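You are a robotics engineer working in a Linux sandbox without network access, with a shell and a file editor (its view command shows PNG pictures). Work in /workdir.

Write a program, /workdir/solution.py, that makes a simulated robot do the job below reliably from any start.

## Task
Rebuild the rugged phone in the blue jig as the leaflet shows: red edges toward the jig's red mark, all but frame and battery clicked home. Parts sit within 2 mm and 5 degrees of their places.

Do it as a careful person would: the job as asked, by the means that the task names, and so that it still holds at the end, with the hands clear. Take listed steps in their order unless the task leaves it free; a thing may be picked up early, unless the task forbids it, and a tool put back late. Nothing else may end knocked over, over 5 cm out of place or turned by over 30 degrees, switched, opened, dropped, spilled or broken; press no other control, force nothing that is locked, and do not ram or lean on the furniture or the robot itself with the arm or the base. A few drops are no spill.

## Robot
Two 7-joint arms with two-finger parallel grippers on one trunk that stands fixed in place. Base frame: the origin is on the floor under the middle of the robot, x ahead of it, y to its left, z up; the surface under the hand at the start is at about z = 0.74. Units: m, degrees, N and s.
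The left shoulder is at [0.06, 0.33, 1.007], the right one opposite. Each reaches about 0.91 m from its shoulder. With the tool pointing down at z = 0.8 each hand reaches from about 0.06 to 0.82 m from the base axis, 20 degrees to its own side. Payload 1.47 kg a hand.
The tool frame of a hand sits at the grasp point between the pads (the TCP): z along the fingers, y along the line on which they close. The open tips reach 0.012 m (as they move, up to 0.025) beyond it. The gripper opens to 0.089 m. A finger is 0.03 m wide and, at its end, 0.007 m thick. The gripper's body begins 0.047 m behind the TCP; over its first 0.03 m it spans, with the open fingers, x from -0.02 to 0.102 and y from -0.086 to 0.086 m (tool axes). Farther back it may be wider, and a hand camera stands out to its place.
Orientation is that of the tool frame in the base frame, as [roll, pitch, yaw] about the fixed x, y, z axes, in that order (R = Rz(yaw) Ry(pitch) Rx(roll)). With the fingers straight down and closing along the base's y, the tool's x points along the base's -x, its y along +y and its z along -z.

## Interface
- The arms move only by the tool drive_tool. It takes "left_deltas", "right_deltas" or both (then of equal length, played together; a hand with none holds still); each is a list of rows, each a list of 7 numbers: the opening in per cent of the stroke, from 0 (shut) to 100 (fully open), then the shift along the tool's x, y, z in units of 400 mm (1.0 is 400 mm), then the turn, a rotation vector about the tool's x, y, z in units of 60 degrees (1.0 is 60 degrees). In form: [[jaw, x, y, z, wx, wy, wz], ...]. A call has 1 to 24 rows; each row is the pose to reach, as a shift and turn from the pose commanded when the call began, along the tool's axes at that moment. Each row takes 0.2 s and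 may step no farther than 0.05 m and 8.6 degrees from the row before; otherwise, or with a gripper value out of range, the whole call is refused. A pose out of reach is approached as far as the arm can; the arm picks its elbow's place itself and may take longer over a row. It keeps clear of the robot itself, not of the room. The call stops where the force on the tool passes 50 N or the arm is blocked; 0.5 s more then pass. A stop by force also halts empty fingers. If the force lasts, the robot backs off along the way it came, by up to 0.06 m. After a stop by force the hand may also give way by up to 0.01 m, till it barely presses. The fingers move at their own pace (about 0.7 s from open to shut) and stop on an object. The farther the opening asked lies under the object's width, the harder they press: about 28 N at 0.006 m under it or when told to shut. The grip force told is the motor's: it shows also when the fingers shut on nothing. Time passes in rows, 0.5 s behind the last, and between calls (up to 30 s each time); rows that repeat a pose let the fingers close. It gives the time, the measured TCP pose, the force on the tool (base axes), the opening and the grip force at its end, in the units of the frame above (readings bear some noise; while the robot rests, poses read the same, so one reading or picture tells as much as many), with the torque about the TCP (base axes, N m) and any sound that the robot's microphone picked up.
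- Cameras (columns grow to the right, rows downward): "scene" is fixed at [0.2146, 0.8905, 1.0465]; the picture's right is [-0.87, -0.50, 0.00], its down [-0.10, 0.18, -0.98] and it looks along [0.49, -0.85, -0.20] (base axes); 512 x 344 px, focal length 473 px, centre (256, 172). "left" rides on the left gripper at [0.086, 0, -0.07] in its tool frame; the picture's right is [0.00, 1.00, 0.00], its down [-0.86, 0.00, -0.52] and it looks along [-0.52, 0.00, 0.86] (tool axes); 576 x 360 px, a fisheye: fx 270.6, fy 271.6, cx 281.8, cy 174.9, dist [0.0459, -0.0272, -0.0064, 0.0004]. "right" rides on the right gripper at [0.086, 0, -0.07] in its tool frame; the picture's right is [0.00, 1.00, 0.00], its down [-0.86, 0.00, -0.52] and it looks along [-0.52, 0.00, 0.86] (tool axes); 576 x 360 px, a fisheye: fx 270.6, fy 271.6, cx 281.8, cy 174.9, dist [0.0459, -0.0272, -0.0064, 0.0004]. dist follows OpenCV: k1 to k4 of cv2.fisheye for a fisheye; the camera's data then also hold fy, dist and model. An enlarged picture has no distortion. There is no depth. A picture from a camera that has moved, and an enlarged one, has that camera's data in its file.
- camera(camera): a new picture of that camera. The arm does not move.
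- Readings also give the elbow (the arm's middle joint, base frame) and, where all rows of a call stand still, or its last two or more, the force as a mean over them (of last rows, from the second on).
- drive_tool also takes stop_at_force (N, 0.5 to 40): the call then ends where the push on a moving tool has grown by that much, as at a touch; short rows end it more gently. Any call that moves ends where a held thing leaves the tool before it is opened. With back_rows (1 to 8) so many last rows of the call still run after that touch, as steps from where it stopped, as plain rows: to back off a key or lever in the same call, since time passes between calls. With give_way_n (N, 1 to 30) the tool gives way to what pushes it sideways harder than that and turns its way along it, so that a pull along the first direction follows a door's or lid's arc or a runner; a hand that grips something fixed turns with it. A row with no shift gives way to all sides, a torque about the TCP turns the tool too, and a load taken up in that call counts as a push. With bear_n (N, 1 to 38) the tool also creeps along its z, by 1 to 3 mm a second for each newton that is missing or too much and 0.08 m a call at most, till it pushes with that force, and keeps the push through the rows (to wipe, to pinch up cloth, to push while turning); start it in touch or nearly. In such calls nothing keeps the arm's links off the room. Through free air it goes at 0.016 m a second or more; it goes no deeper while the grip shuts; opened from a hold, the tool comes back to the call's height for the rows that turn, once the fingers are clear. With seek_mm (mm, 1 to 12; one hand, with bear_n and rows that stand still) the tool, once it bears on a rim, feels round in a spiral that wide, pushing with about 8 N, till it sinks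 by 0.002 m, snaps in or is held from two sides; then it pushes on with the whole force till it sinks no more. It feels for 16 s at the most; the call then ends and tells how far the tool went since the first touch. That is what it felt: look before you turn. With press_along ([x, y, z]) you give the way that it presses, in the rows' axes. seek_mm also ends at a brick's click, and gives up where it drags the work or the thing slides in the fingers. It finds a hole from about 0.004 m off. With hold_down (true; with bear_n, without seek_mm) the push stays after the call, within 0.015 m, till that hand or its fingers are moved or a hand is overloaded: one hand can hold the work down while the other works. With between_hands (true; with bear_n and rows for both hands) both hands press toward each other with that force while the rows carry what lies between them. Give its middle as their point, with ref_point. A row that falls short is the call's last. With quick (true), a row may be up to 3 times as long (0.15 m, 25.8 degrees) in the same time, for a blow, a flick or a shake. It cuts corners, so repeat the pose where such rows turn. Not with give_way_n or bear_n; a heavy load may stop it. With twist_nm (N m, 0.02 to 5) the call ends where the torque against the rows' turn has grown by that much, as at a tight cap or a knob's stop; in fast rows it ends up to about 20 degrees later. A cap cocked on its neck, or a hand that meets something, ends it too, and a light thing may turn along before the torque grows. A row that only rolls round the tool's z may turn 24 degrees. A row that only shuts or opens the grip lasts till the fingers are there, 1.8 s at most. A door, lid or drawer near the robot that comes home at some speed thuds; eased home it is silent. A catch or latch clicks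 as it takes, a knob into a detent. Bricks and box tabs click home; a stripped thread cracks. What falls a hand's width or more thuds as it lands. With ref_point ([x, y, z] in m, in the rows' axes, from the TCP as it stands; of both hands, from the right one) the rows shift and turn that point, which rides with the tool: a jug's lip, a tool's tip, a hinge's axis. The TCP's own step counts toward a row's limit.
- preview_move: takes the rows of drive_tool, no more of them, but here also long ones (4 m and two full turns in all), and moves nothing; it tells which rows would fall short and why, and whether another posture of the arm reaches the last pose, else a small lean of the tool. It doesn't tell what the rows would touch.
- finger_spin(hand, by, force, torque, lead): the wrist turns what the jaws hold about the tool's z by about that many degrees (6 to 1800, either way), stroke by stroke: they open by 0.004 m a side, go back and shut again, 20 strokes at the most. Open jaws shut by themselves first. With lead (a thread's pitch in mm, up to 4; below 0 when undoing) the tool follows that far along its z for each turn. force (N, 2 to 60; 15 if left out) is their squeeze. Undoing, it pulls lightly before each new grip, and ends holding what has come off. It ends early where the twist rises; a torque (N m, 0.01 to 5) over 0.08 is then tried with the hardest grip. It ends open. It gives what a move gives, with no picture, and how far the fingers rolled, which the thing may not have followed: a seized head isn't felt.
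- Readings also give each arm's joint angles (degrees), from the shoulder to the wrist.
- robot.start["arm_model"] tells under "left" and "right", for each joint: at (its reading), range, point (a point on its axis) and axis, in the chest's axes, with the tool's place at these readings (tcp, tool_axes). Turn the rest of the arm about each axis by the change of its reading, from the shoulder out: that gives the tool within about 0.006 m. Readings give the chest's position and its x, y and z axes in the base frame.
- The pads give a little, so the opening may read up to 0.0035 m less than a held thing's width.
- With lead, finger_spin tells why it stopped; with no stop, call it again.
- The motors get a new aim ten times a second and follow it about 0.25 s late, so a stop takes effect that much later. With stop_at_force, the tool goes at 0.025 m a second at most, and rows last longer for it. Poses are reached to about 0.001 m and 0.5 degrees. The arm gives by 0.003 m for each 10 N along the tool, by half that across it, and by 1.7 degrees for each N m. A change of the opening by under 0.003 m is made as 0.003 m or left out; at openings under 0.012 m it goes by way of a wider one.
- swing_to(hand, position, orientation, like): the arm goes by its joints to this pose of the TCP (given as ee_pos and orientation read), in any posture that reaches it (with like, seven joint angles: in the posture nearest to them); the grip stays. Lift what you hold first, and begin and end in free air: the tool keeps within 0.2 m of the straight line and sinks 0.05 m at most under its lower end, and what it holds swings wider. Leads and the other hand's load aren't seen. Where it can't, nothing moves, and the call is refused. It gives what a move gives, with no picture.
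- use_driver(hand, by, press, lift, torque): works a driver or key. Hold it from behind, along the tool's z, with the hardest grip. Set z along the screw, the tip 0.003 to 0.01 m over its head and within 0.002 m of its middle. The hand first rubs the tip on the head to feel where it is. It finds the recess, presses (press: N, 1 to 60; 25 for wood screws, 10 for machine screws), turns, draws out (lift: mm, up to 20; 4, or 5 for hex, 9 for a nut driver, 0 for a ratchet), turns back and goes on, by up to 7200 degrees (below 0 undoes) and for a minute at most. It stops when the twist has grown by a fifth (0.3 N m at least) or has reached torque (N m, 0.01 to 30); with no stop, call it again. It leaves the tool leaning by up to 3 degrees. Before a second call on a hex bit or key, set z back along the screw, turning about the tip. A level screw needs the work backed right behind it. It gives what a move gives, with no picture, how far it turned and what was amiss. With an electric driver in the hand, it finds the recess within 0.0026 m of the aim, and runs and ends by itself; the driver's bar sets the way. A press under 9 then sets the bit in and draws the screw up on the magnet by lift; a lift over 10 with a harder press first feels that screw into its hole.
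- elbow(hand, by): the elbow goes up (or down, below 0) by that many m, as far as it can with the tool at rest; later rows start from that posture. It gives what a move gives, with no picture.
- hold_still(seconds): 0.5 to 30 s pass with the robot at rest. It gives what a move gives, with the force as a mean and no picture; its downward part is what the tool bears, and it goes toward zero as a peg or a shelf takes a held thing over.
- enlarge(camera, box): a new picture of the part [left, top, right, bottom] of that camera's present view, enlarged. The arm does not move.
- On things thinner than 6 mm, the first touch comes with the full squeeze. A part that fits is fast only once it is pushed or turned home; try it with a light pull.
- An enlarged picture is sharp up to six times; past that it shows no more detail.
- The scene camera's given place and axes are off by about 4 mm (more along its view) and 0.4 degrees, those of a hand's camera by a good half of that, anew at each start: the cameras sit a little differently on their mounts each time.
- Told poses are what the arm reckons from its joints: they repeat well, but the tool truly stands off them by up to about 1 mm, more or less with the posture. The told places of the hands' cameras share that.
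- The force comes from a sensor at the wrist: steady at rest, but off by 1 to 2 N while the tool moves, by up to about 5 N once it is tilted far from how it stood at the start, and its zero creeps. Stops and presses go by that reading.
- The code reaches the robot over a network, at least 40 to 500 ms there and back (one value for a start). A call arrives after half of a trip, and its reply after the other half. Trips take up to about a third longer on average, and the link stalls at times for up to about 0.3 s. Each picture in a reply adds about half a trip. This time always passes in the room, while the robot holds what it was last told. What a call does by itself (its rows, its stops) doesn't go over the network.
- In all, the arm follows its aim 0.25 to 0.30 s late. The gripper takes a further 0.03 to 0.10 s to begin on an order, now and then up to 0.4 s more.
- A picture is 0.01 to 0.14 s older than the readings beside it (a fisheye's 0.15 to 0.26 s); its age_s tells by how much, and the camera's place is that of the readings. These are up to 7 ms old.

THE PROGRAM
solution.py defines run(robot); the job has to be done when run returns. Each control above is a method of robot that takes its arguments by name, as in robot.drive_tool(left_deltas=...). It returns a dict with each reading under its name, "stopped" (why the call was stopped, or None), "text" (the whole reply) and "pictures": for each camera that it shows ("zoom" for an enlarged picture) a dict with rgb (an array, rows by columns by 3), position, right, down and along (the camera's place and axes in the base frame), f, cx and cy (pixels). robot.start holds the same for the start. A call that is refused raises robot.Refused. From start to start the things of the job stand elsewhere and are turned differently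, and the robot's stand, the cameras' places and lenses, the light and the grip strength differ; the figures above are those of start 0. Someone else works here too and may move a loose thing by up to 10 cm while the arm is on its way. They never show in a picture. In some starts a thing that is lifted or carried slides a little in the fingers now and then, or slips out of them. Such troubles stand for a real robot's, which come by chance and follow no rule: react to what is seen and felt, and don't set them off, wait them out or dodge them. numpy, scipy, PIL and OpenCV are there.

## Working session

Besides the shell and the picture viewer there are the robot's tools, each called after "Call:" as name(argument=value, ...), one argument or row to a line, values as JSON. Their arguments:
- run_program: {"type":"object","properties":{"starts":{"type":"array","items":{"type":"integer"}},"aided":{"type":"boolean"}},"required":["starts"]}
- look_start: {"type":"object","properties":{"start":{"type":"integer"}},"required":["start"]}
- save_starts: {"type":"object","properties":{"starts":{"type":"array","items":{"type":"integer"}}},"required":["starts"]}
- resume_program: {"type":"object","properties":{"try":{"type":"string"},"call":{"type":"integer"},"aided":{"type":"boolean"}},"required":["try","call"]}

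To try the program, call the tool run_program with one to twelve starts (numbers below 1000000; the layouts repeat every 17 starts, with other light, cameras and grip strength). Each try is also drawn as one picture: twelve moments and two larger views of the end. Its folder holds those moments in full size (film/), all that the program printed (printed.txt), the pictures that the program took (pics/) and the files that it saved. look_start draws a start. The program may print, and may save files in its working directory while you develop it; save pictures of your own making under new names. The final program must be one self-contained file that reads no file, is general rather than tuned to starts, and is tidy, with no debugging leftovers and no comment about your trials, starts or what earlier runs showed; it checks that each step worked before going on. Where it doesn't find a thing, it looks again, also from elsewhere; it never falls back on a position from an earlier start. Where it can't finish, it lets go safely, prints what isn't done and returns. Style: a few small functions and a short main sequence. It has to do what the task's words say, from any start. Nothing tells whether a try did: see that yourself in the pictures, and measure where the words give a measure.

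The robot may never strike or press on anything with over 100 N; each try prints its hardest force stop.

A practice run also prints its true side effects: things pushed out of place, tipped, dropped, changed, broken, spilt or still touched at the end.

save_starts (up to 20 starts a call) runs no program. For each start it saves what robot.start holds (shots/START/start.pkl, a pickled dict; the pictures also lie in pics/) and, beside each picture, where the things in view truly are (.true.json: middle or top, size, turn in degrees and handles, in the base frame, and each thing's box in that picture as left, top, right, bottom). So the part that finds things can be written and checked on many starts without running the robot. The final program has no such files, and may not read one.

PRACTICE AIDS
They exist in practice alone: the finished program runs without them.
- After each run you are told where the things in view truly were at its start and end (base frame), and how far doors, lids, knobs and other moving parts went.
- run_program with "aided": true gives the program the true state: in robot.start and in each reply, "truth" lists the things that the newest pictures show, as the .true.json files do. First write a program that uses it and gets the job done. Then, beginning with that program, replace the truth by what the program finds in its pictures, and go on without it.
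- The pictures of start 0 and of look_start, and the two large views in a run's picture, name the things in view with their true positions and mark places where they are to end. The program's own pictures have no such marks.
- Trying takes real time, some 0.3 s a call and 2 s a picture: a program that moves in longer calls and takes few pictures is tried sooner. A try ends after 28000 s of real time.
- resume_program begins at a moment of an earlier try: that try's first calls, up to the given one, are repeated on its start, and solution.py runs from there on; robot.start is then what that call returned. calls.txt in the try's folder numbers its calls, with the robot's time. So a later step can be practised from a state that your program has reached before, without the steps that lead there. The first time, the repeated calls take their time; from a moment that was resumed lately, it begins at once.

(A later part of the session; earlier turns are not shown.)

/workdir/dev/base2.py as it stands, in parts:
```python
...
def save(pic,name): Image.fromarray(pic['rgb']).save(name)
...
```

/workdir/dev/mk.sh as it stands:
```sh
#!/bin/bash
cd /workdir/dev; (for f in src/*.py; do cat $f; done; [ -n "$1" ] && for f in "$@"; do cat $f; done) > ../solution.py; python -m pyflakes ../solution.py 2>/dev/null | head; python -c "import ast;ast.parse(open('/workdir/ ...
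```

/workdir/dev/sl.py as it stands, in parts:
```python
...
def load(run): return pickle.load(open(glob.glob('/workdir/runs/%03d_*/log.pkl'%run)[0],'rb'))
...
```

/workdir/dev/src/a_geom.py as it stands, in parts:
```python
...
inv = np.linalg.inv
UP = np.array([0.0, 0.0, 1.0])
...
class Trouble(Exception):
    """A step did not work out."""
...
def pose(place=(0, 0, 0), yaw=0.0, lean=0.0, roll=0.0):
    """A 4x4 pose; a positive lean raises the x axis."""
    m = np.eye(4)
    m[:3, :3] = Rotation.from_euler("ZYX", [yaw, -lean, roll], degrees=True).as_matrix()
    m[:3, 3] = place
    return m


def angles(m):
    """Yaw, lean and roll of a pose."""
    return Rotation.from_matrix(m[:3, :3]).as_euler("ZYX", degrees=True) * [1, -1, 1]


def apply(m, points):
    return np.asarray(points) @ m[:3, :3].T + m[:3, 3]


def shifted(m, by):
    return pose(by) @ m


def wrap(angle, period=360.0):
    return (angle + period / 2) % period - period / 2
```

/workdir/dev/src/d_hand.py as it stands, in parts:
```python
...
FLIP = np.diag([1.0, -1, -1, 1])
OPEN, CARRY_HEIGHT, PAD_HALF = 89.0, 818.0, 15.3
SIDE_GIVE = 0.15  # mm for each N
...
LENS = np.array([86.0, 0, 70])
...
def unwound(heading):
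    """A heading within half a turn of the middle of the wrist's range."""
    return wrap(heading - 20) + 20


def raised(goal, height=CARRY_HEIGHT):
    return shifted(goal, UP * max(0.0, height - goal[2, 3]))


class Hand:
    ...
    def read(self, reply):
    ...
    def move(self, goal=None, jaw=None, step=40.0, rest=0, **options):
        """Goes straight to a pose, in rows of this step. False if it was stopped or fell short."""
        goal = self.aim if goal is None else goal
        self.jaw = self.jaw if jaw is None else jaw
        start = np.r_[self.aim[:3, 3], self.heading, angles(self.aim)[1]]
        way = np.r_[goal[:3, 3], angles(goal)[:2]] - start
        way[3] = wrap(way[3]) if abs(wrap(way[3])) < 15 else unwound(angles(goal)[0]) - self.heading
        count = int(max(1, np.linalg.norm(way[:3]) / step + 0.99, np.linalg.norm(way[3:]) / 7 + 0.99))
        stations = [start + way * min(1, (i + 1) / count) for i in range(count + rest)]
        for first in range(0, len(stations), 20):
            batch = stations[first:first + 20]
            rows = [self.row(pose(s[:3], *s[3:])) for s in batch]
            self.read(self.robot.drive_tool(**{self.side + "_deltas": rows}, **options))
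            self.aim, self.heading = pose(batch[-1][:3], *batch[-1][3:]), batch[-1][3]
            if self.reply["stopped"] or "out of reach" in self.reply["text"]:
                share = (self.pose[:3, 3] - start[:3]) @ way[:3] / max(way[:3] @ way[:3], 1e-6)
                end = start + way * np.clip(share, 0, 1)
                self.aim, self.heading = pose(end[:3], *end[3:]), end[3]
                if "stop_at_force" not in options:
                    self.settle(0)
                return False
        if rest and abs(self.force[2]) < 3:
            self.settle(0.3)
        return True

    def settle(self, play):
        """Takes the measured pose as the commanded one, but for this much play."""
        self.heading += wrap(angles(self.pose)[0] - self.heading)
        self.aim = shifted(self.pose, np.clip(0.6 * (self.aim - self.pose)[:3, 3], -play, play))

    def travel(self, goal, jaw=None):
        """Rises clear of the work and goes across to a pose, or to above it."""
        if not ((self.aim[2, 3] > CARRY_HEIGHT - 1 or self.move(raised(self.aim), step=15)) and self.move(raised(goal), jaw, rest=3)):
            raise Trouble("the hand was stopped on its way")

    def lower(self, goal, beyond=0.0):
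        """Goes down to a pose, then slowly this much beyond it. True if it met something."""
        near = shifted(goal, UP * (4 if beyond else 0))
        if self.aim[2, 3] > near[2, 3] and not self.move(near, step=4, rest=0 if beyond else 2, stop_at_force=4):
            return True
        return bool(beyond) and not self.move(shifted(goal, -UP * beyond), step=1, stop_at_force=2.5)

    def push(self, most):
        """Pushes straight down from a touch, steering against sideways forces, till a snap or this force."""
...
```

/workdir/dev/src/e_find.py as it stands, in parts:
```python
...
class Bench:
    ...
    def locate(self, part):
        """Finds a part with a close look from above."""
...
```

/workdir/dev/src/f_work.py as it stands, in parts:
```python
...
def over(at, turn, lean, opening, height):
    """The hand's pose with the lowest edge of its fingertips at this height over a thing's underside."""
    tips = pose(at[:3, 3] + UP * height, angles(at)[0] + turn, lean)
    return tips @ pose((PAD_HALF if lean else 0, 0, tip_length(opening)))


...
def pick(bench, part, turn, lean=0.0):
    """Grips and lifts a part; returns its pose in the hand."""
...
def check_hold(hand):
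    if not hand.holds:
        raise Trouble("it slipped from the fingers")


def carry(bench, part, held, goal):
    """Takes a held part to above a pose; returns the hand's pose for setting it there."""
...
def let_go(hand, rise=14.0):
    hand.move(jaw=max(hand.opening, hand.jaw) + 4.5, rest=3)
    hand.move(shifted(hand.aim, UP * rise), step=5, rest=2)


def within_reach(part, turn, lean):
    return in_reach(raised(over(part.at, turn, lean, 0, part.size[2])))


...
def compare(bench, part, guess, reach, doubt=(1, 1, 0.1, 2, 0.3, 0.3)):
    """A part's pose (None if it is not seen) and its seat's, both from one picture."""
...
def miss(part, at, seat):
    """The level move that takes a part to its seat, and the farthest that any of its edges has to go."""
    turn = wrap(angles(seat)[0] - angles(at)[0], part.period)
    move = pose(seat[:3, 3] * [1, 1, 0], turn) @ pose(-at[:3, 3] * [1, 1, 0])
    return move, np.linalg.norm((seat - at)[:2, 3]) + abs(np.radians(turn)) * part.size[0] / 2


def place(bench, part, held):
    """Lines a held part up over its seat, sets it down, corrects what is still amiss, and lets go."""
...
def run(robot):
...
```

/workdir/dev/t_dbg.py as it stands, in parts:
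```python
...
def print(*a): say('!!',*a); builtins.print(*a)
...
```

```bash
cd /workdir/dev; cat src/e_find.py src/f_work.py; cat t_dbg.py src/t_dbg.py 2>/dev/null
```

```text
# ---------------------------------------------------------------- finding

def recognise(views, white, part, guess, reach, keep=1):
    """Matches of a part at any turn, by its edges, its colour and the plain ground around it."""
    resolution = np.clip(part.radius / 28, 0.6, 2.0) * (1 if len(views) > 1 else 0.6)
    step = np.degrees(2 * resolution / part.radius)

    def penalty(plan):
        own = plan.off_colour(part.tint, white, 0, 0.4 * min(part.size[:2]))
        ring = part.radius + 3, part.radius + 9
        ground = 0.1 * np.clip(plan.off_colour((-3, -2, 3), white, *ring) - 0.7, 0, 1) + 0.4 * plan.clutter(*ring)
        return 0.3 * np.clip(own - 0.7, 0, 1.5) + ground * (part.radius < 25)

    turns = np.arange(-part.period / 2, part.period / 2, step)
    return search(views, part.shape, guess, reach, turns, resolution, penalty=penalty, keep=keep)


def measure(view, shape, guess, reach, swing, others=(), doubt=(1, 1, 0.1, 1, 0.1, 0.1)):
    """The exact pose of a shape that lies within this reach and swing of a guess; None if it is not there."""
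    radius = np.linalg.norm(shape.edges[:, :2], axis=1).max()
    resolution = np.clip(radius / 150, 0.25, 0.4)
    turns = np.linspace(-swing, swing, 2 * int(np.radians(swing) * radius / resolution / 2) + 1) if swing > 1 else [0]
    score, start = search([view], shape, guess, reach, turns, resolution, others, lambda plan: 0.003 * plan.squares())[0]
    at, share, _ = fit([view], shape, start, doubt, others)
    if share < 0.85 and radius > 18:
        askew, better, _ = fit([view], shape, start, (3, 3, 3, 2, 3, 3), others, (12, 9, 6, 4, 3, 2))
        at, share = (askew, better) if better > share + 0.12 else (at, share)
    return at if score > 0.2 and share > 0.4 else None


class Bench:
    """The working hand and what it knows of the table."""

    def __init__(self, robot):
        Hand(robot, "right").move(pose((300, -300, 1060), 180))
        self.hand = Hand(robot, "left")
        self.jig = Part("jig", JIG, (176, 83, 0), (-8, -29, 26), 360)
        self.built = JIG
        self.views, self.white = [], None

    def overhead(self, place, radius):
        """A picture from as nearly straight above a place as the arm gets."""
        self.hand.travel(pose((np.clip(place[0] + radius / 2 - 38, 350, 620), np.clip(place[1], 0, 600), 990), 0, 31), OPEN)
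        return self.hand.look(place, radius)

    def survey(self):
        self.views = [self.overhead((x, y, TABLE + 10), 110)
                      for i, x in enumerate((330, 500, 670, 840)) for y in (505, 340, 175, 10)[::(-1) ** i]]
        self.white = np.median([np.median(view.image, axis=(0, 1)) for view in self.views], axis=0)

    def guesses(self, part):
        """Lists of likely poses of a part: where it was, then from the last survey, then from a new one."""
        middle = pose((590, 260, TABLE + (0 if part.name in ("screen frame", "back shell") else 11)), 90)
        if part.at is not None:
            yield [part.at]
        for stale in (False, True) if self.views and part.at is None else (True,):
            if stale:
                self.survey()
            matches = recognise(self.views, self.white, part, middle, 330, keep=4)
            yield [at for score, at in matches if score > matches[0][0] - 0.15]

    def locate(self, part):
        """Finds a part with a close look from above."""
        for guesses in self.guesses(part):
            matches = [recognise([self.overhead(guess[:3, 3], part.radius + 35)], self.white, part, guess, 30)[0]
                       for guess in guesses]
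            score, at = max(matches, key=lambda match: match[0])
            if score > 0.35:
                part.at = at
                return
        raise Trouble("it was not found")

    def ground(self, at):
        """This pose, let down on what lies under it."""
        place, boxes = apply(inv(self.jig.at), at[:3, 3])[:2], self.built.boxes
        under = ((boxes[:, 0, :2] <= place) & (place <= boxes[:, 1, :2])).all(1)
        return pose((*at[:2, 3], self.jig.at[2, 3] + boxes[under, 1, 2].max(initial=-8)), angles(at)[0])

    def free_spot(self):
        """The emptiest place on the table in front of the jig."""
        middle = np.array([self.jig.at[0, 3] - 135, self.jig.at[1, 3], TABLE])
        clutter = Plan([self.overhead(middle, 120)], middle, 110, 1.0).clutter(0, 55)[55:-55, 85:-85]
        row, column = np.unravel_index(clutter.argmin(), clutter.shape)
        return middle + [column - 25, row - 55, 0]

    def calibrate(self):
        """Finds the jig by sight and touch, and the camera's mount by looking at it from four sides."""
        hand, jig = self.hand, self.jig
        self.locate(jig)
        feel_height(hand, jig, 0, 0)
        views = []
        for turn in (90, 0, -90, -180):
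            hand.travel(shifted(jig.at, UP * 100) @ pose(yaw=turn), OPEN)
            views.append(hand.look(jig.at[:3, 3], jig.radius))
        seen = np.array([search([view], JIG, jig.at, 10, np.arange(-2, 2.1, 0.5), 0.5)[0][1] for view in views])
        jig.at = pose((*seen[:, :2, 3].mean(0), jig.at[2, 3]), np.mean([angles(at)[0] for at in seen]))
        rough = pose(np.mean([view.camera[:3, :3].T @ (jig.at - at)[:3, 3] for view, at in zip(views, seen)], axis=0))
        for view in views:
            view.camera = view.camera @ rough
        jig.at, share, fine = fit(views, JIG, jig.at, (2, 2, 0.05, 1, 0.02, 0.02, 2, 2, 2, 0.4, 0.4, 0.4), reaches=(8, 6, 4, 3, 3))
        if share < 0.3:
            raise Trouble("the jig could not be measured")
        hand.mount = rough @ fine
        for view in self.views:
            view.camera = view.camera @ hand.mount


# ---------------------------------------------------------------- handling

def over(at, turn, lean, opening, height):
    """The hand's pose with the lowest edge of its fingertips at this height over a thing's underside."""
    tips = pose(at[:3, 3] + UP * height, angles(at)[0] + turn, lean)
    return tips @ pose((PAD_HALF if lean else 0, 0, tip_length(opening)))


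def feel_height(hand, part, turn, lean, opening=0.0):
    """Touches a part's top, and corrects its height by that."""
    top = over(part.at, turn, lean, opening, part.size[2])
    hand.travel(top, opening)
    if not hand.lower(top, beyond=16):
        raise Trouble("its top was not felt")
    part.at = shifted(part.at, UP * (hand.pose[2, 3] - top[2, 3]))


def width_of(part, turn):
    return part.size[0 if round(turn / 90) % 2 else 1]


def pick(bench, part, turn, lean=0.0):
    """Grips and lifts a part; returns its pose in the hand."""
    hand, width = bench.hand, width_of(part, turn)
    feel_height(hand, part, turn, lean)
    opening = width + (4.5 if part.at[2, 3] > bench.jig.at[2, 3] + 3 or part.radius > 60 else 7)
    hand.move(over(part.at, turn, lean, opening, part.size[2] + 12))
    hand.move(jaw=opening + 8, rest=4)
    view = hand.look(part.at[:3, 3] + UP * part.size[2] / 2, part.radius + 10)
    at = measure(view, part.shape, part.at, 8, min(6, part.period / 2), doubt=(1, 1, 0.1, min(2, part.period), 0.1, 0.1))
    if at is None:
        raise Trouble("it is not where it was seen")
    part.at, grip = at, over(at, turn, lean, width, part.grip - (2 if lean else 0))
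    hand.move(over(at, turn, lean, width, part.size[2] + 3), opening, rest=3)
    if hand.lower(grip) and hand.pose[2, 3] > over(at, turn, lean, width, part.grip + 1.3)[2, 3]:
        raise Trouble("the fingers met something")
    hand.move(grip, width - 7, rest=4)
    held = inv(hand.pose) @ at
    if abs(hand.opening - width) > 1.8 or not hand.move(shifted(hand.aim, UP * 12), step=4):
        raise Trouble("it was not gripped")
    return pose(held[:3, 3] * [1, 0, 1], 0, -lean) @ pose(yaw=-turn)


def check_hold(hand):
    if not hand.holds:
        raise Trouble("it slipped from the fingers")


def carry(bench, part, held, goal):
    """Takes a held part to above a pose; returns the hand's pose for setting it there."""
    hand, there = bench.hand, goal @ inv(held)
    try:
        hand.travel(there)
        check_hold(hand)
    finally:
        part.at = bench.ground(hand.pose @ held)
    return pose(there[:3, 3], *angles(there)[:2])


def let_go(hand, rise=14.0):
    hand.move(jaw=max(hand.opening, hand.jaw) + 4.5, rest=3)
    hand.move(shifted(hand.aim, UP * rise), step=5, rest=2)


def within_reach(part, turn, lean):
    return in_reach(raised(over(part.at, turn, lean, 0, part.size[2])))


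def drag(bench, part):
    """Draws a long part toward the robot with the fingertips on its top."""
    hand, turn = bench.hand, -angles(part.at)[0]
    feel_height(hand, part, turn, 30, opening=24)
    start, way = hand.aim, np.zeros(3)
    while not within_reach(replace(part, at=shifted(part.at, way * 0.8)), 0, 0):
        way[0] -= 5
    hand.move(shifted(start, -UP * 3), step=1)
    hand.move(shifted(hand.aim, way), step=4)
    part.at = shifted(part.at, (hand.pose - start)[:3, 3] * [1, 1, 0])
    hand.move(shifted(hand.aim, UP * 15), step=5, rest=1)


def stage(bench, part):
    """Fetches a small part with a leaning hand and sets it down where the upright hand reaches it."""
    hand, yaw = bench.hand, angles(part.at)[0]
    turn = 90 * round(wrap(np.degrees(np.arctan2(*(part.at[:3, 3] - SHOULDER)[1::-1])) - yaw) / 90)
    lean = next((lean for lean in (20, 26, 32, 38) if within_reach(part, turn, lean)), 44)
    spot = pose(bench.free_spot(), yaw)
    held = pick(bench, part, turn, lean)
    hand.lower(shifted(carry(bench, part, held, spot), UP * 2), beyond=6)
    let_go(hand)
    part.at = spot


def compare(bench, part, guess, reach, doubt=(1, 1, 0.1, 2, 0.3, 0.3)):
    """A part's pose (None if it is not seen) and its seat's, both from one picture."""
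    seat = bench.jig.at @ pose(part.seat)
    view = bench.hand.look((seat[:3, 3] + guess[:3, 3]) / 2 + UP * part.size[2] / 2, part.radius + 20)
    at = measure(view, part.shape, guess, reach, min(2 * doubt[3], part.period / 2), [(bench.built, bench.jig.at)], doubt)
    jig = measure(view, bench.built, bench.jig.at, 2.5, 0, [(part.shape, guess if at is None else at)], (1, 1, 0.1, 0.2, 0.05, 0.05))
    return at, seat if jig is None else jig @ pose(part.seat)


def miss(part, at, seat):
    """The level move that takes a part to its seat, and the farthest that any of its edges has to go."""
    turn = wrap(angles(seat)[0] - angles(at)[0], part.period)
    move = pose(seat[:3, 3] * [1, 1, 0], turn) @ pose(-at[:3, 3] * [1, 1, 0])
    return move, np.linalg.norm((seat - at)[:2, 3]) + abs(np.radians(turn)) * part.size[0] / 2


def place(bench, part, held):
    """Lines a held part up over its seat, sets it down, corrects what is still amiss, and lets go."""
    hand, seat = bench.hand, bench.jig.at @ pose(part.seat)
    home = carry(bench, part, held, shifted(seat, UP * part.rest))
    hand.lower(shifted(home, UP * 8))
    for touches in range(5):
        check_hold(hand)
        at, seat = compare(bench, part, hand.pose @ held, 6, (1, 1, 0.1, 0.4, 0.3, 0.3))
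        move, distance = miss(part, hand.pose @ held if at is None else at, seat)
        if touches and (distance < 0.4 or touches == 4):
            break
        home = move @ pose((*hand.pose[:2, 3], home[2, 3]), hand.heading)
        hand.move(shifted(hand.aim, UP * 3))
        hand.move(raised(home, hand.aim[2, 3]), rest=2)
        hand.move(raised(home, hand.aim[2, 3]), rest=2)
        hand.lower(home, beyond=4)
        early = hand.pose[2, 3] - home[2, 3]
        if abs(early) < 1.6:
            home, held = shifted(home, UP * early), shifted(held, -UP * early)
    let_go(hand)
    part.at = shifted(seat, UP * part.rest)


def press(bench, part):
    """Presses a part that lies on its seat with shut fingertips until it is home."""
    hand = bench.hand
    hand.move(jaw=hand.jaw + 10, rest=3)
    at, seat = compare(bench, part, part.at, 6)
    if at is not None and miss(part, at, seat)[1] > 2:
        part.at = at
        raise Trouble("it lies beside its seat")
    top = over(seat, 0, 0, 0, part.size[2] + part.rest)
    hand.move(shifted(top, UP * 12), jaw=0, rest=4)
    hand.lower(top, beyond=5)
    level = -3 < hand.pose[2, 3] - top[2, 3] < 0.6 + part.rest
    if part.clicks and level:
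        hand.push(46)
    hand.move(shifted(top, UP * 14), step=5, rest=1)
    if not (hand.snapped if part.clicks else level):
        raise Trouble("it did not go home")


def install(bench, part):
    for _ in range(6):
        try:
            bench.locate(part)
            if not within_reach(part, part.turn, 0):
                (drag if part.radius > 60 else stage)(bench, part)
                bench.locate(part)
            awkward = abs(wrap(angles(part.at)[0] + part.turn - 20)) > 130
            held = pick(bench, part, part.turn + 180 * awkward)
            bench.hand.snapped = False
            place(bench, part, held)
            press(bench, part)
            bench.built += part.shape.at(part.seat)
            return
        except Trouble as trouble:
            print(f"{part.name}: {trouble}")
            if bench.hand.holds:
                bench.hand.lower(shifted(bench.hand.aim, -UP * 4), beyond=70)
            let_go(bench.hand)
    raise Trouble(f"the {part.name} could not be fitted")


def run(robot):
    bench, todo = Bench(robot), parts()
    try:
        bench.calibrate()
        while todo:
            install(bench, todo[0])
            todo.pop(0)
    except Trouble as trouble:
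        print(f"Stopped: {trouble}. Not fitted: {', '.join(part.name for part in todo)}.")
    bench.hand.travel(pose((400, 400, 1000)), OPEN)


import pickle, time, builtins
np.set_printoptions(suppress=True,precision=2,linewidth=200)
HOMES=(); LOG=[]; _F=open('dbg.txt','w'); CUR=['jig']; _H=[None]; _N=[0]
def say(*a): builtins.print(*a,file=_F,flush=True)
def print(*a): say('!!',*a); builtins.print(*a)
def six(m): return np.r_[m[:3,3],angles(m)]
_look=Hand.look
def look(self,place,radius):
    v=_look(self,place,radius); v.idx=len(LOG)
    LOG.append(dict(rgb=cv2.imencode('.jpg',v.rgb,[1,97,cv2.IMWRITE_JPEG_SAMPLING_FACTOR,cv2.IMWRITE_JPEG_SAMPLING_FACTOR_444])[1],f=v.focal,centre=v.centre,hand=v.hand,opening=v.opening,camera=v.camera,mount=self.mount,tag='%d %s'%(v.idx,CUR[0]),fits=[]))
    return v
Hand.look=look
_read=Hand.read
def read(self,reply):
    _read(self,reply); _H[0]=self; heard=[l for l in reply.get('text','').splitlines() if l.startswith('heard')]
    if self.side=='left' and (heard or reply['stopped'] or abs(reply['left_force'][2])>4 or 'reach' in reply['text']):
        say('    t%.0f'%reply['clock'],six(self.pose).round(1),'F',self.force.round(1),'w%.1f'%self.opening,*heard,str(reply['stopped']).split('): ')[-1].replace('the force on the tool changed by as much as was asked; the commanded pose now lies on the row\'s line, as far along as the tool got','touch')[:70])
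Hand.read=read
_search=search
def search(views,*a,**k):
    r=_search(views,*a,**k); search.last=r[0][0]; return r
_fit=fit
def fit(views,shape,guess,*a,**k):
    r=_fit(views,shape,guess,*a,**k); fit.last=r[1]
    if len(views)>1: say('  fit',six(r[0]),'%.2f'%r[1],six(r[2]))
    return r
_measure=measure
def measure(view,shape,guess,*a,**k):
    r=_measure(view,shape,guess,*a,**k)
    if r is None:
        say('  #%d measure FAILED %.2f %.2f'%(view.idx,search.last,fit.last)); LOG[view.idx]['fits'].append((shape.edges,shape.boxes,guess,guess)); return r
    LOG[view.idx]['fits'].append((shape.edges,shape.boxes,guess,r))
    say('  #%d measure'%view.idx,six(r),'d',six(inv(guess)@r)[:4],'%.2f %.2f'%(search.last,fit.last)); return r
_rec=recognise
def recognise(views,white,part,*a,**k):
    r=_rec(views,white,part,*a,**k); say('  rec','#%d'%views[0].idx if len(views)==1 else 'all',' | '.join('%.2f %s'%(s,six(m)[:4].round()) for s,m in r)); return r
_miss=miss
def miss(part,at,seat):
    r=_miss(part,at,seat); say('  miss %.2f'%r[1],six(inv(seat)@at)); return r
def _wrap(name):
    f=globals()[name]
    def g(*a,**k):
        part=a[1]; CUR[0]=part.name.split()[-1]+' '+name
        say(('\n== ' if name=='install' else ' ')+name,part.name,'t%.0f'%_H[0].reply['clock'],'J',np.round(_H[0].reply['left_joint angles']),*a[2:] if name in('pick',) else ())
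        r=f(*a,**k)
        if name=='feel_height': say('  z %.2f'%part.at[2,3])
        if name=='press':
            h=a[0].hand
            for turn in HOMES:
                h.move(pose(h.aim[:3,3],angles(a[0].jig.at)[0]+turn),jaw=min(88,width_of(part,turn)+14),rest=4)
                say('  HOME',turn); CUR[0]=part.name.split()[-1]+' home'; q=compare(a[0],part,a[0].jig.at@pose(part.seat),3)
                if q[0] is not None: miss(part,*q)
        if name=='pick': say('  held',six(r),'w%.1f'%_H[0].opening)
        return r
    globals()[name]=g
for _n in ('install','pick','place','press','feel_height','drag','stage'):
    if _n in globals(): _wrap(_n)
_run=run
def run(robot):
    t=time.time()
    try: _run(robot)
    finally:
        pickle.dump(LOG,open('log.pkl','wb')); say('real',time.time()-t,'cpu',time.process_time())
```

```bash
cd /workdir; ls shots | head -30; python - <<'E'
import json,glob,collections
d=collections.defaultdict(list)
for f in glob.glob('shots/*/pics/*.true.json'):
    j=json.load(open(f))
    things=j if isinstance(j,list) else j.get('things',j)
    for t in things:
        d[t.get('name')].append((f.split('/')[1],t))
for k,v in d.items():
    print(k,len(set(a for a,_ in v)),{kk:vv for kk,vv in v[0][1].items() if kk not in('name','box')})
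E
```

```text
0
1
10
11
12
13
14
15
16
2
3
4
5
6
7
8
9
screen frame 17 {'centre': [0.628, 0.201, 0.744], 'size': [0.148, 0.06, 0.008], 'yaw': -92.0, 'tilt': 0, 'foot_top_z': [0.74, 0.748]}
thick battery 17 {'centre': [0.692, 0.048, 0.755], 'size': [0.056, 0.05, 0.009], 'yaw': -83.0, 'tilt': 0, 'foot_top_z': [0.751, 0.76]}
logic board 17 {'centre': [0.518, 0.028, 0.753], 'size': [0.048, 0.05, 0.005], 'yaw': -83.0, 'tilt': 0, 'foot_top_z': [0.751, 0.756]}
charging board 17 {'centre': [0.603, 0.038, 0.753], 'size': [0.026, 0.05, 0.005], 'yaw': -83.0, 'tilt': 0, 'foot_top_z': [0.751, 0.756]}
main camera 17 {'centre': [0.484, 0.419, 0.754], 'size': [0.014, 0.014, 0.006], 'yaw': -96.0, 'tilt': 0, 'foot_top_z': [0.751, 0.757]}
wide camera 17 {'centre': [0.479, 0.367, 0.754], 'size': [0.01, 0.01, 0.006], 'yaw': -96.0, 'tilt': 0, 'foot_top_z': [0.751, 0.757]}
earpiece 16 {'centre': [0.54, 0.413, 0.754], 'size': [0.013, 0.008, 0.006], 'yaw': -96.0, 'tilt': 0, 'foot_top_z': [0.751, 0.757]}
large shield 17 {'centre': [0.535, 0.362, 0.753], 'size': [0.018, 0.02, 0.004], 'yaw': -96.0, 'tilt': 0, 'foot_top_z': [0.751, 0.755]}
small shield 17 {'centre': [0.596, 0.407, 0.753], 'size': [0.018, 0.012, 0.004], 'yaw': -96.0, 'tilt': 0, 'foot_top_z': [0.751, 0.755]}
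loudspeaker 17 {'centre': [0.59, 0.356, 0.754], 'size': [0.016, 0.022, 0.006], 'yaw': -96.0, 'tilt': 0, 'foot_top_z': [0.751, 0.757]}
vibration motor 6 {'centre': [0.652, 0.401, 0.754], 'size': [0.01, 0.01, 0.005], 'yaw': -96.0, 'tilt': 0, 'foot_top_z': [0.751, 0.756]}
back shell 17 {'centre': [0.721, 0.193, 0.747], 'size': [0.148, 0.06, 0.015], 'yaw': -81.0, 'tilt': 0, 'foot_top_z': [0.74, 0.755]}
lens cover 17 {'centre': [0.646, 0.35, 0.753], 'size': [0.02, 0.036, 0.004], 'yaw': -96.0, 'tilt': 0, 'foot_top_z': [0.751, 0.755]}
finger sensor 11 {'centre': [0.707, 0.396, 0.753], 'size': [0.013, 0.013, 0.005], 'yaw': -96.0, 'tilt': 0, 'foot_top_z': [0.751, 0.756]}
card hatch 17 {'centre': [0.702, 0.344, 0.753], 'size': [0.024, 0.034, 0.004], 'yaw': -96.0, 'tilt': 0, 'foot_top_z': [0.751, 0.755]}
microscope head 9 {'centre': [0.564, -0.085, 0.8], 'size': [0.096, 0.09, 0.119], 'yaw': -90.0, 'tilt': 0, 'foot_top_z': [0.74, 0.859]}
stage clip 8 {'centre': [0.374, -0.12, 0.759], 'size': [0.044, 0.013, 0.022], 'yaw': 180.0, 'tilt': 0, 'foot_top_z': [0.748, 0.77]}
pillar 1 {'centre': [0.77, -0.04, 0.837], 'size': [0.028, 0.028, 0.178], 'yaw': -90.0, 'tilt': 0, 'foot_top_z': [0.748, 0.926]}
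screw pot 7 {'centre': [0.556, 0.497, 0.752], 'size': [0.028, 0.028, 0.024], 'yaw': -90.0, 'tilt': 0, 'foot_top_z': [0.74, 0.764]}
long parts board 1 {'centre': [0.602, 0.374, 0.745], 'size': [0.104, 0.28, 0.011], 'yaw': -96.0, 'tilt': 0, 'foot_top_z': [0.74, 0.751]}
stage disc 1 {'centre': [0.31, -0.075, 0.744], 'size': [0.056, 0.056, 0.009], 'yaw': -90.0, 'tilt': 0, 'foot_top_z': [0.74, 0.749]}
narrow parts board 1 {'centre': [0.586, 0.026, 0.745], 'size': [0.08, 0.28, 0.011], 'yaw': -89.0, 'tilt': 0, 'foot_top_z': [0.74, 0.751]}
pot lid 4 {'centre': [0.575, 0.55, 0.744], 'size': [0.031, 0.031, 0.009], 'yaw': -90.0, 'tilt': 0, 'foot_top_z': [0.74, 0.749]}
```

View /workdir/start0/pics/000_scene.png

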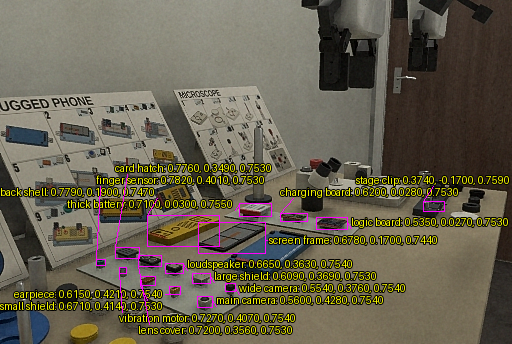

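```bash
cd /workdir; python - <<'E'
import json,glob,collections
for s in range(17):
    d={}
    for f in glob.glob('shots/%d/pics/*.true.json'%s):
        j=json.load(open(f))
        for t in (j if isinstance(j,list) else j.get('things',j)): d[t['name']]=t
    print(s,' | '.join('%s %d,%d,%d'%(k.split()[0][:5],d[k]['centre'][0]*1000,d[k]['centre'][1]*1000,d[k]['yaw']) for k in ('logic board','charging board','thick battery','microscope head','pillar','screen frame','back shell','main camera','card hatch') if k in d))
E
ls runs | tail -22
```

```text
0 logic 535,27,-89 | charg 620,28,-89 | thick 710,30,-89 | scree 678,170,-92 | back 779,190,-95 | main 560,428,-97 | card 776,349,-97
1 logic 574,30,-89 | charg 659,30,-89 | thick 749,31,-89 | scree 433,227,110 | back 709,196,-119 | main 552,416,-88 | card 777,373,-88
2 logic 575,28,-89 | charg 660,29,-89 | thick 750,30,-89 | scree 687,177,100 | back 786,195,-82 | main 493,412,-96 | card 710,336,-96
3 logic 518,28,-83 | charg 603,38,-83 | thick 692,48,-83 | micro 564,-85,-90 | scree 628,201,-92 | back 721,193,-81 | main 484,419,-96 | card 702,344,-96
4 logic 508,38,-94 | charg 593,32,-94 | thick 682,26,-94 | scree 644,230,-94 | back 737,209,-86 | main 439,416,-91 | card 662,360,-91
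5 logic 551,89,-93 | charg 635,85,-93 | thick 725,79,-93 | scree 692,264,-91 | back 780,260,-90 | main 536,480,-94 | card 757,414,-94
6 logic 496,25,-89 | charg 581,26,-89 | thick 671,28,-89 | micro 564,-85,-90 | scree 418,213,59 | back 712,249,-95 | main 487,429,-91 | card 711,374,-91
7 logic 534,41,-91 | charg 619,40,-91 | thick 709,39,-91 | micro 564,-85,-90 | scree 646,206,87 | back 728,213,-91 | main 502,411,-91 | card 725,354,-91
8 logic 597,74,-86 | charg 682,80,-86 | thick 772,87,-86 | micro 614,-35,-90 | scree 694,241,-80 | back 796,277,-96 | main 562,483,-92 | card 784,425,-92
9 logic 580,70,-90 | charg 665,70,-90 | thick 755,70,-90 | micro 614,-35,-90 | pilla 770,-40,-90 | scree 440,231,-57 | back 709,222,-28 | main 563,469,-87 | card 789,428,-87
10 logic 533,99,-91 | charg 618,98,-91 | thick 708,96,-91 | micro 614,-35,-90 | scree 689,241,-85 | back 778,296,91 | main 561,487,-90 | card 785,436,-90
11 logic 505,129,-91 | charg 590,128,-91 | thick 679,126,-91 | scree 675,263,-90 | back 762,291,-95 | main 565,532,-94 | card 785,464,-94
12 logic 629,43,-88 | charg 714,46,-88 | thick 804,50,-88 | micro 664,-85,-90 | scree 727,229,93 | back 814,186,-88 | main 522,403,-88 | card 748,358,-88
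13 logic 441,30,-89 | charg 526,32,-89 | thick 616,34,-89 | micro 564,-85,-90 | scree 636,182,-93 | back 732,200,-92 | main 491,395,-83 | card 720,372,-83
14 logic 630,20,-90 | charg 715,20,-90 | thick 805,20,-90 | scree 735,202,89 | back 827,190,95 | main 603,406,-90 | card 828,355,-90
15 logic 580,70,-90 | charg 665,70,-90 | thick 755,70,-90 | scree 689,233,91 | back 775,258,-85 | main 516,474,-98 | card 730,391,-98
16 logic 456,69,-90 | charg 541,69,-90 | thick 631,69,-90 | micro 564,-35,-90 | scree 388,239,96 | back 691,222,-5 | main 503,469,-92 | card 726,410,-92
019_start1
019_start11
019_start14
019_start16
019_start6
019_start8
019_start9
020_start4
021_start4
022_start4
023_start4
024_start4
025_start14
025_start4
026_start14
027_start14
028_start13
028_start14
029_start4
030_start4
031_start4
032_start4
```

```bash
cd /workdir; python - <<'E'
from PIL import Image
import json
ims=[]
for s in (16,8,13):
    im=Image.open('shots/%d/pics/000_scene.png'%s); ims.append(im.crop((230,110,430,260)).resize((600,450),Image.LANCZOS))
im=Image.open('shots/16/pics/000_right.png'); ims.append(im.resize((720,450)))
W=Image.new('RGB',(1320,900))
for i,m in enumerate(ims): W.paste(m,((i%2)*600,(i//2)*450))
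W.save('/tmp/a.png')
E
```

```text
(no output)
```

View /tmp/a.png

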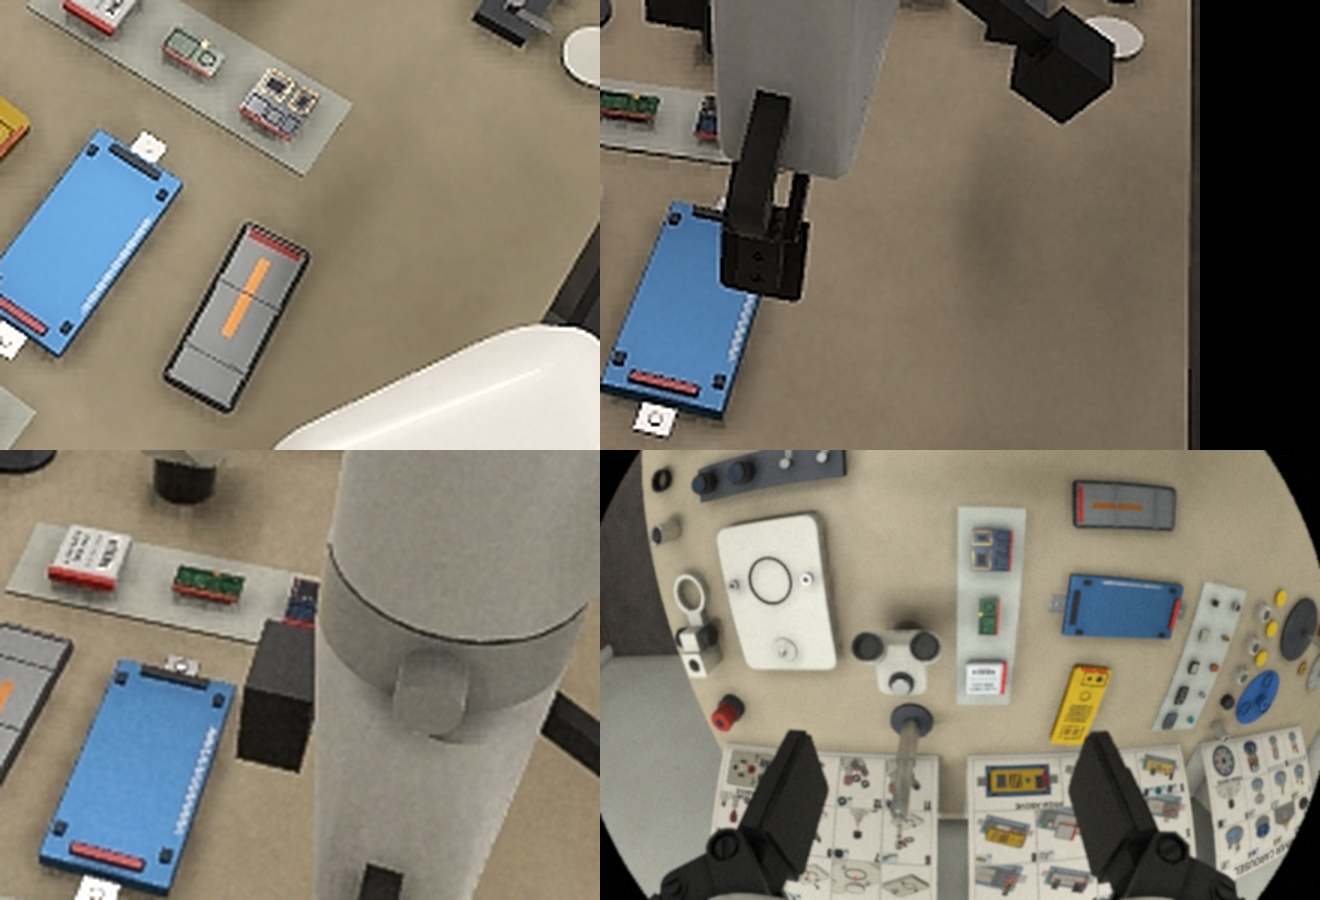

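```bash
cd /workdir/dev; cp -r src src_028; python - <<'E'
import re
def sub(f,a,b):
    s=open(f).read(); assert s.count(a)==1,(f,a,s.count(a)); open(f,'w').write(s.replace(a,b))
h='src/d_hand.py'; w='src/f_work.py'
sub(h,'''            self.settle(0.3)
''','''            self.settle(0.5)
''')
sub(h,'''        self.heading += wrap(angles(self.pose)[0] - self.heading)
        self.aim = shifted(self.pose, np.clip(0.6 * (self.aim - self.pose)[:3, 3], -play, play))
''','''        turns = angles(self.pose) + np.clip(wrap(angles(self.aim) - angles(self.pose)), -0.7 * play, 0.7 * play)
        self.heading += wrap(turns[0] - self.heading)
        self.aim = pose(self.pose[:3, 3] + np.clip((self.aim - self.pose)[:3, 3], -play, play), *turns)
''')
sub(h,'''    def travel(self, goal, jaw=None):
        """Rises clear of the work and goes across to a pose, or to above it."""
        if not ((self.aim[2, 3] > CARRY_HEIGHT - 1 or self.move(raised(self.aim), step=15)) and self.move(raised(goal), jaw, rest=3)):
            raise Trouble("the hand was stopped on its way")
''','''    def travel(self, goal, jaw=None, height=CLEAR_HEIGHT):
        """Rises clear of the work and goes across to a pose, or to above it."""
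        risen = self.aim[2, 3] > height - 1 or self.move(raised(self.aim, height), step=15)
        if not (risen and self.move(raised(goal, height), jaw, rest=3)):
            raise Trouble("the hand was stopped on its way")
''')
s=open(h).read().replace('CARRY_HEIGHT','CLEAR_HEIGHT'); open(h,'w').write(s)
sub(w,'''    hand, there = bench.hand, goal @ inv(held)
    try:
        hand.travel(there)
''','''    hand, there = bench.hand, goal @ inv(held)
    clear = bench.jig.at[2, 3] + max(19, bench.built.boxes[:, 1, 2].max() + 9)
    try:
        hand.travel(there, height=clear + (there - goal)[2, 3])
''')
s=open(w).read()
a=s.index('def place('); b=s.index('def run(')
s=s[:a]+'''def place(bench, part, held):
    """Lines a held part up over its seat, sets it down, corrects what is still amiss, and lets go."""
    hand, seat = bench.hand, bench.jig.at @ pose(part.seat)
    hand.lower(shifted(carry(bench, part, held, shifted(seat, UP * part.rest)), UP * 8))
    for touches in range(5):
        check_hold(hand)
        at, seat = compare(bench, part, hand.pose @ held, 6, (1, 1, 0.1, 0.4, 0.3, 0.3))
        at = hand.pose @ held if at is None else at
        held, gap = inv(hand.pose) @ at, (at - seat)[2, 3] - part.rest
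        move, distance = miss(part, at, seat)
        if touches and (distance + max(gap, 0) / 2 < 1 or touches == 4):
            break
        home = move @ pose(hand.pose[:3, 3] - UP * gap, angles(hand.pose)[0])
        if touches:
            hand.move(shifted(hand.aim, UP * 3))
        hand.move(raised(home, hand.aim[2, 3]), rest=3)
        hand.lower(home, beyond=4)
    let_go(hand)
    part.at = shifted(seat, UP * part.rest)


def press(bench, part):
    """Presses a part that lies on its seat with shut fingertips until it is home."""
    hand = bench.hand
    hand.move(jaw=hand.jaw + 10, rest=3)
    at, seat = compare(bench, part, part.at, 6)
    if at is not None and miss(part, at, seat)[1] > 2:
        part.at = at
        raise Trouble("it lies beside its seat")
    top = over(seat, 180 * (abs(wrap(hand.heading - angles(seat)[0])) > 135), 0, 0, part.size[2] + part.rest)
    hand.move(shifted(top, UP * 12), jaw=0, rest=4)
    hand.lower(top, beyond=5)
    level = -3 < hand.pose[2, 3] - top[2, 3] < 1 + part.clicks
    if part.clicks and level:
        hand.push(46)
    hand.move(shifted(top, UP * 14), step=5, rest=1)
    if not (hand.snapped if part.clicks else level):
        raise Trouble("it did not go home")


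def best_turn(bench, part, turn):
    """This turn of the grip or the opposite one: that which suits the wrist and keeps the camera toward the jig."""
    def cost(turn):
        grip = part.at @ pose(yaw=turn)
        strain = max(0, abs(unwound(angles(grip)[0]) - 20) - 125)
        return np.linalg.norm(apply(grip, LENS)[:2] - bench.jig.at[:2, 3]) + 30 * strain

    return min(turn, turn + 180, key=cost)


def install(bench, part):
    for _ in range(6):
        try:
            bench.locate(part)
            if not within_reach(part, part.turn, 0):
                (drag if part.radius > 60 else stage)(bench, part)
                bench.locate(part)
            held = pick(bench, part, best_turn(bench, part, part.turn))
            bench.hand.snapped = False
            place(bench, part, held)
            press(bench, part)
            bench.built += part.shape.at(part.seat)
            return
        except Trouble as trouble:
            print(f"{part.name}: {trouble}")
            if bench.hand.holds:
                bench.hand.lower(shifted(bench.hand.aim, -UP * 4), beyond=70)
            let_go(bench.hand)
    raise Trouble(f"the {part.name} could not be fitted")


'''+s[b:]
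open(w,'w').write(s)
E
./mk.sh t_dbg.py; cat tab.py sec.py
```

```text
import sys,re
def sh(m):
    v=[float(x) for x in m[7:].replace('[',' ').replace(']',' ').split()]; return '(%5.2f %5.2f %4.1f)'%(v[1],v[2],v[4])
for f in sys.argv[1:]:
    print(f)
    for sec in open('/workdir/runs/'+f+'/dbg.txt').read().split('\n== ')[1:]:
        name=sec.split()[1][:8]+sec.split()[2][:3]
        for att in sec.split('\n place ')[1:]:
            pl,_,pr=att.partition('\n press ')
            pr,*homes=pr.split('  HOME')
            ms=[l for l in pl.split('\n') if l.startswith('  miss')]
            zs=[float(m) for m in re.findall(r'\n    t\d+ \[\s*\S+\s+\S+\s+(\S+)',pl)]
            rel=[l for l in pr.split('\n') if l.startswith('  miss')]
            pr=pr.split('\n!!')[0]
            F=[float(m) for m in re.findall(r'F \[\s*\S+\s+\S+\s+([-\d.]+)',pr)]
            z=re.findall(r'\n    t\d+ \[\s*\S+\s+\S+\s+(\S+)',pr)
            hs=[sh([l for l in h.split('\n') if l.startswith('  miss')][0]) if '  miss' in h else '-' for h in homes]
            print('%-11s'%name,'dz',' '.join('%.1f'%(a-min(zs)) for a in zs).ljust(15),'last',sh(ms[-1]) if ms else '','rel',sh(rel[0]) if rel else '-','top',z[:1],'F%2.0f'%max(F+[0]),'S' if 'snap' in pr else '-',*hs)
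import sys,re
# sec.py run start pattern : the log of one part, without HOME views and reference measures
L=open('/workdir/runs/%03d_start%s/dbg.txt'%(int(sys.argv[1]),sys.argv[2])).read().split('\n== ')
for sec in L:
    if sys.argv[3] in sec.split('\n')[0]:
        ls=sec.split('  HOME')[0].split('\n'); out=[]; last=None
        for l in ls:
            m=re.match(r'  #(\d+) measure',l)
            if m:
                if m.group(1)==last and 'FAIL' not in l: continue
                last=m.group(1)
            if l.startswith(' feel_h'): continue
            l=re.sub(r' +',' ',l).replace('[ ','[').replace(' ]',']').replace(' None','')
            out.append(l[:150])
        print('\n'.join(out))
```

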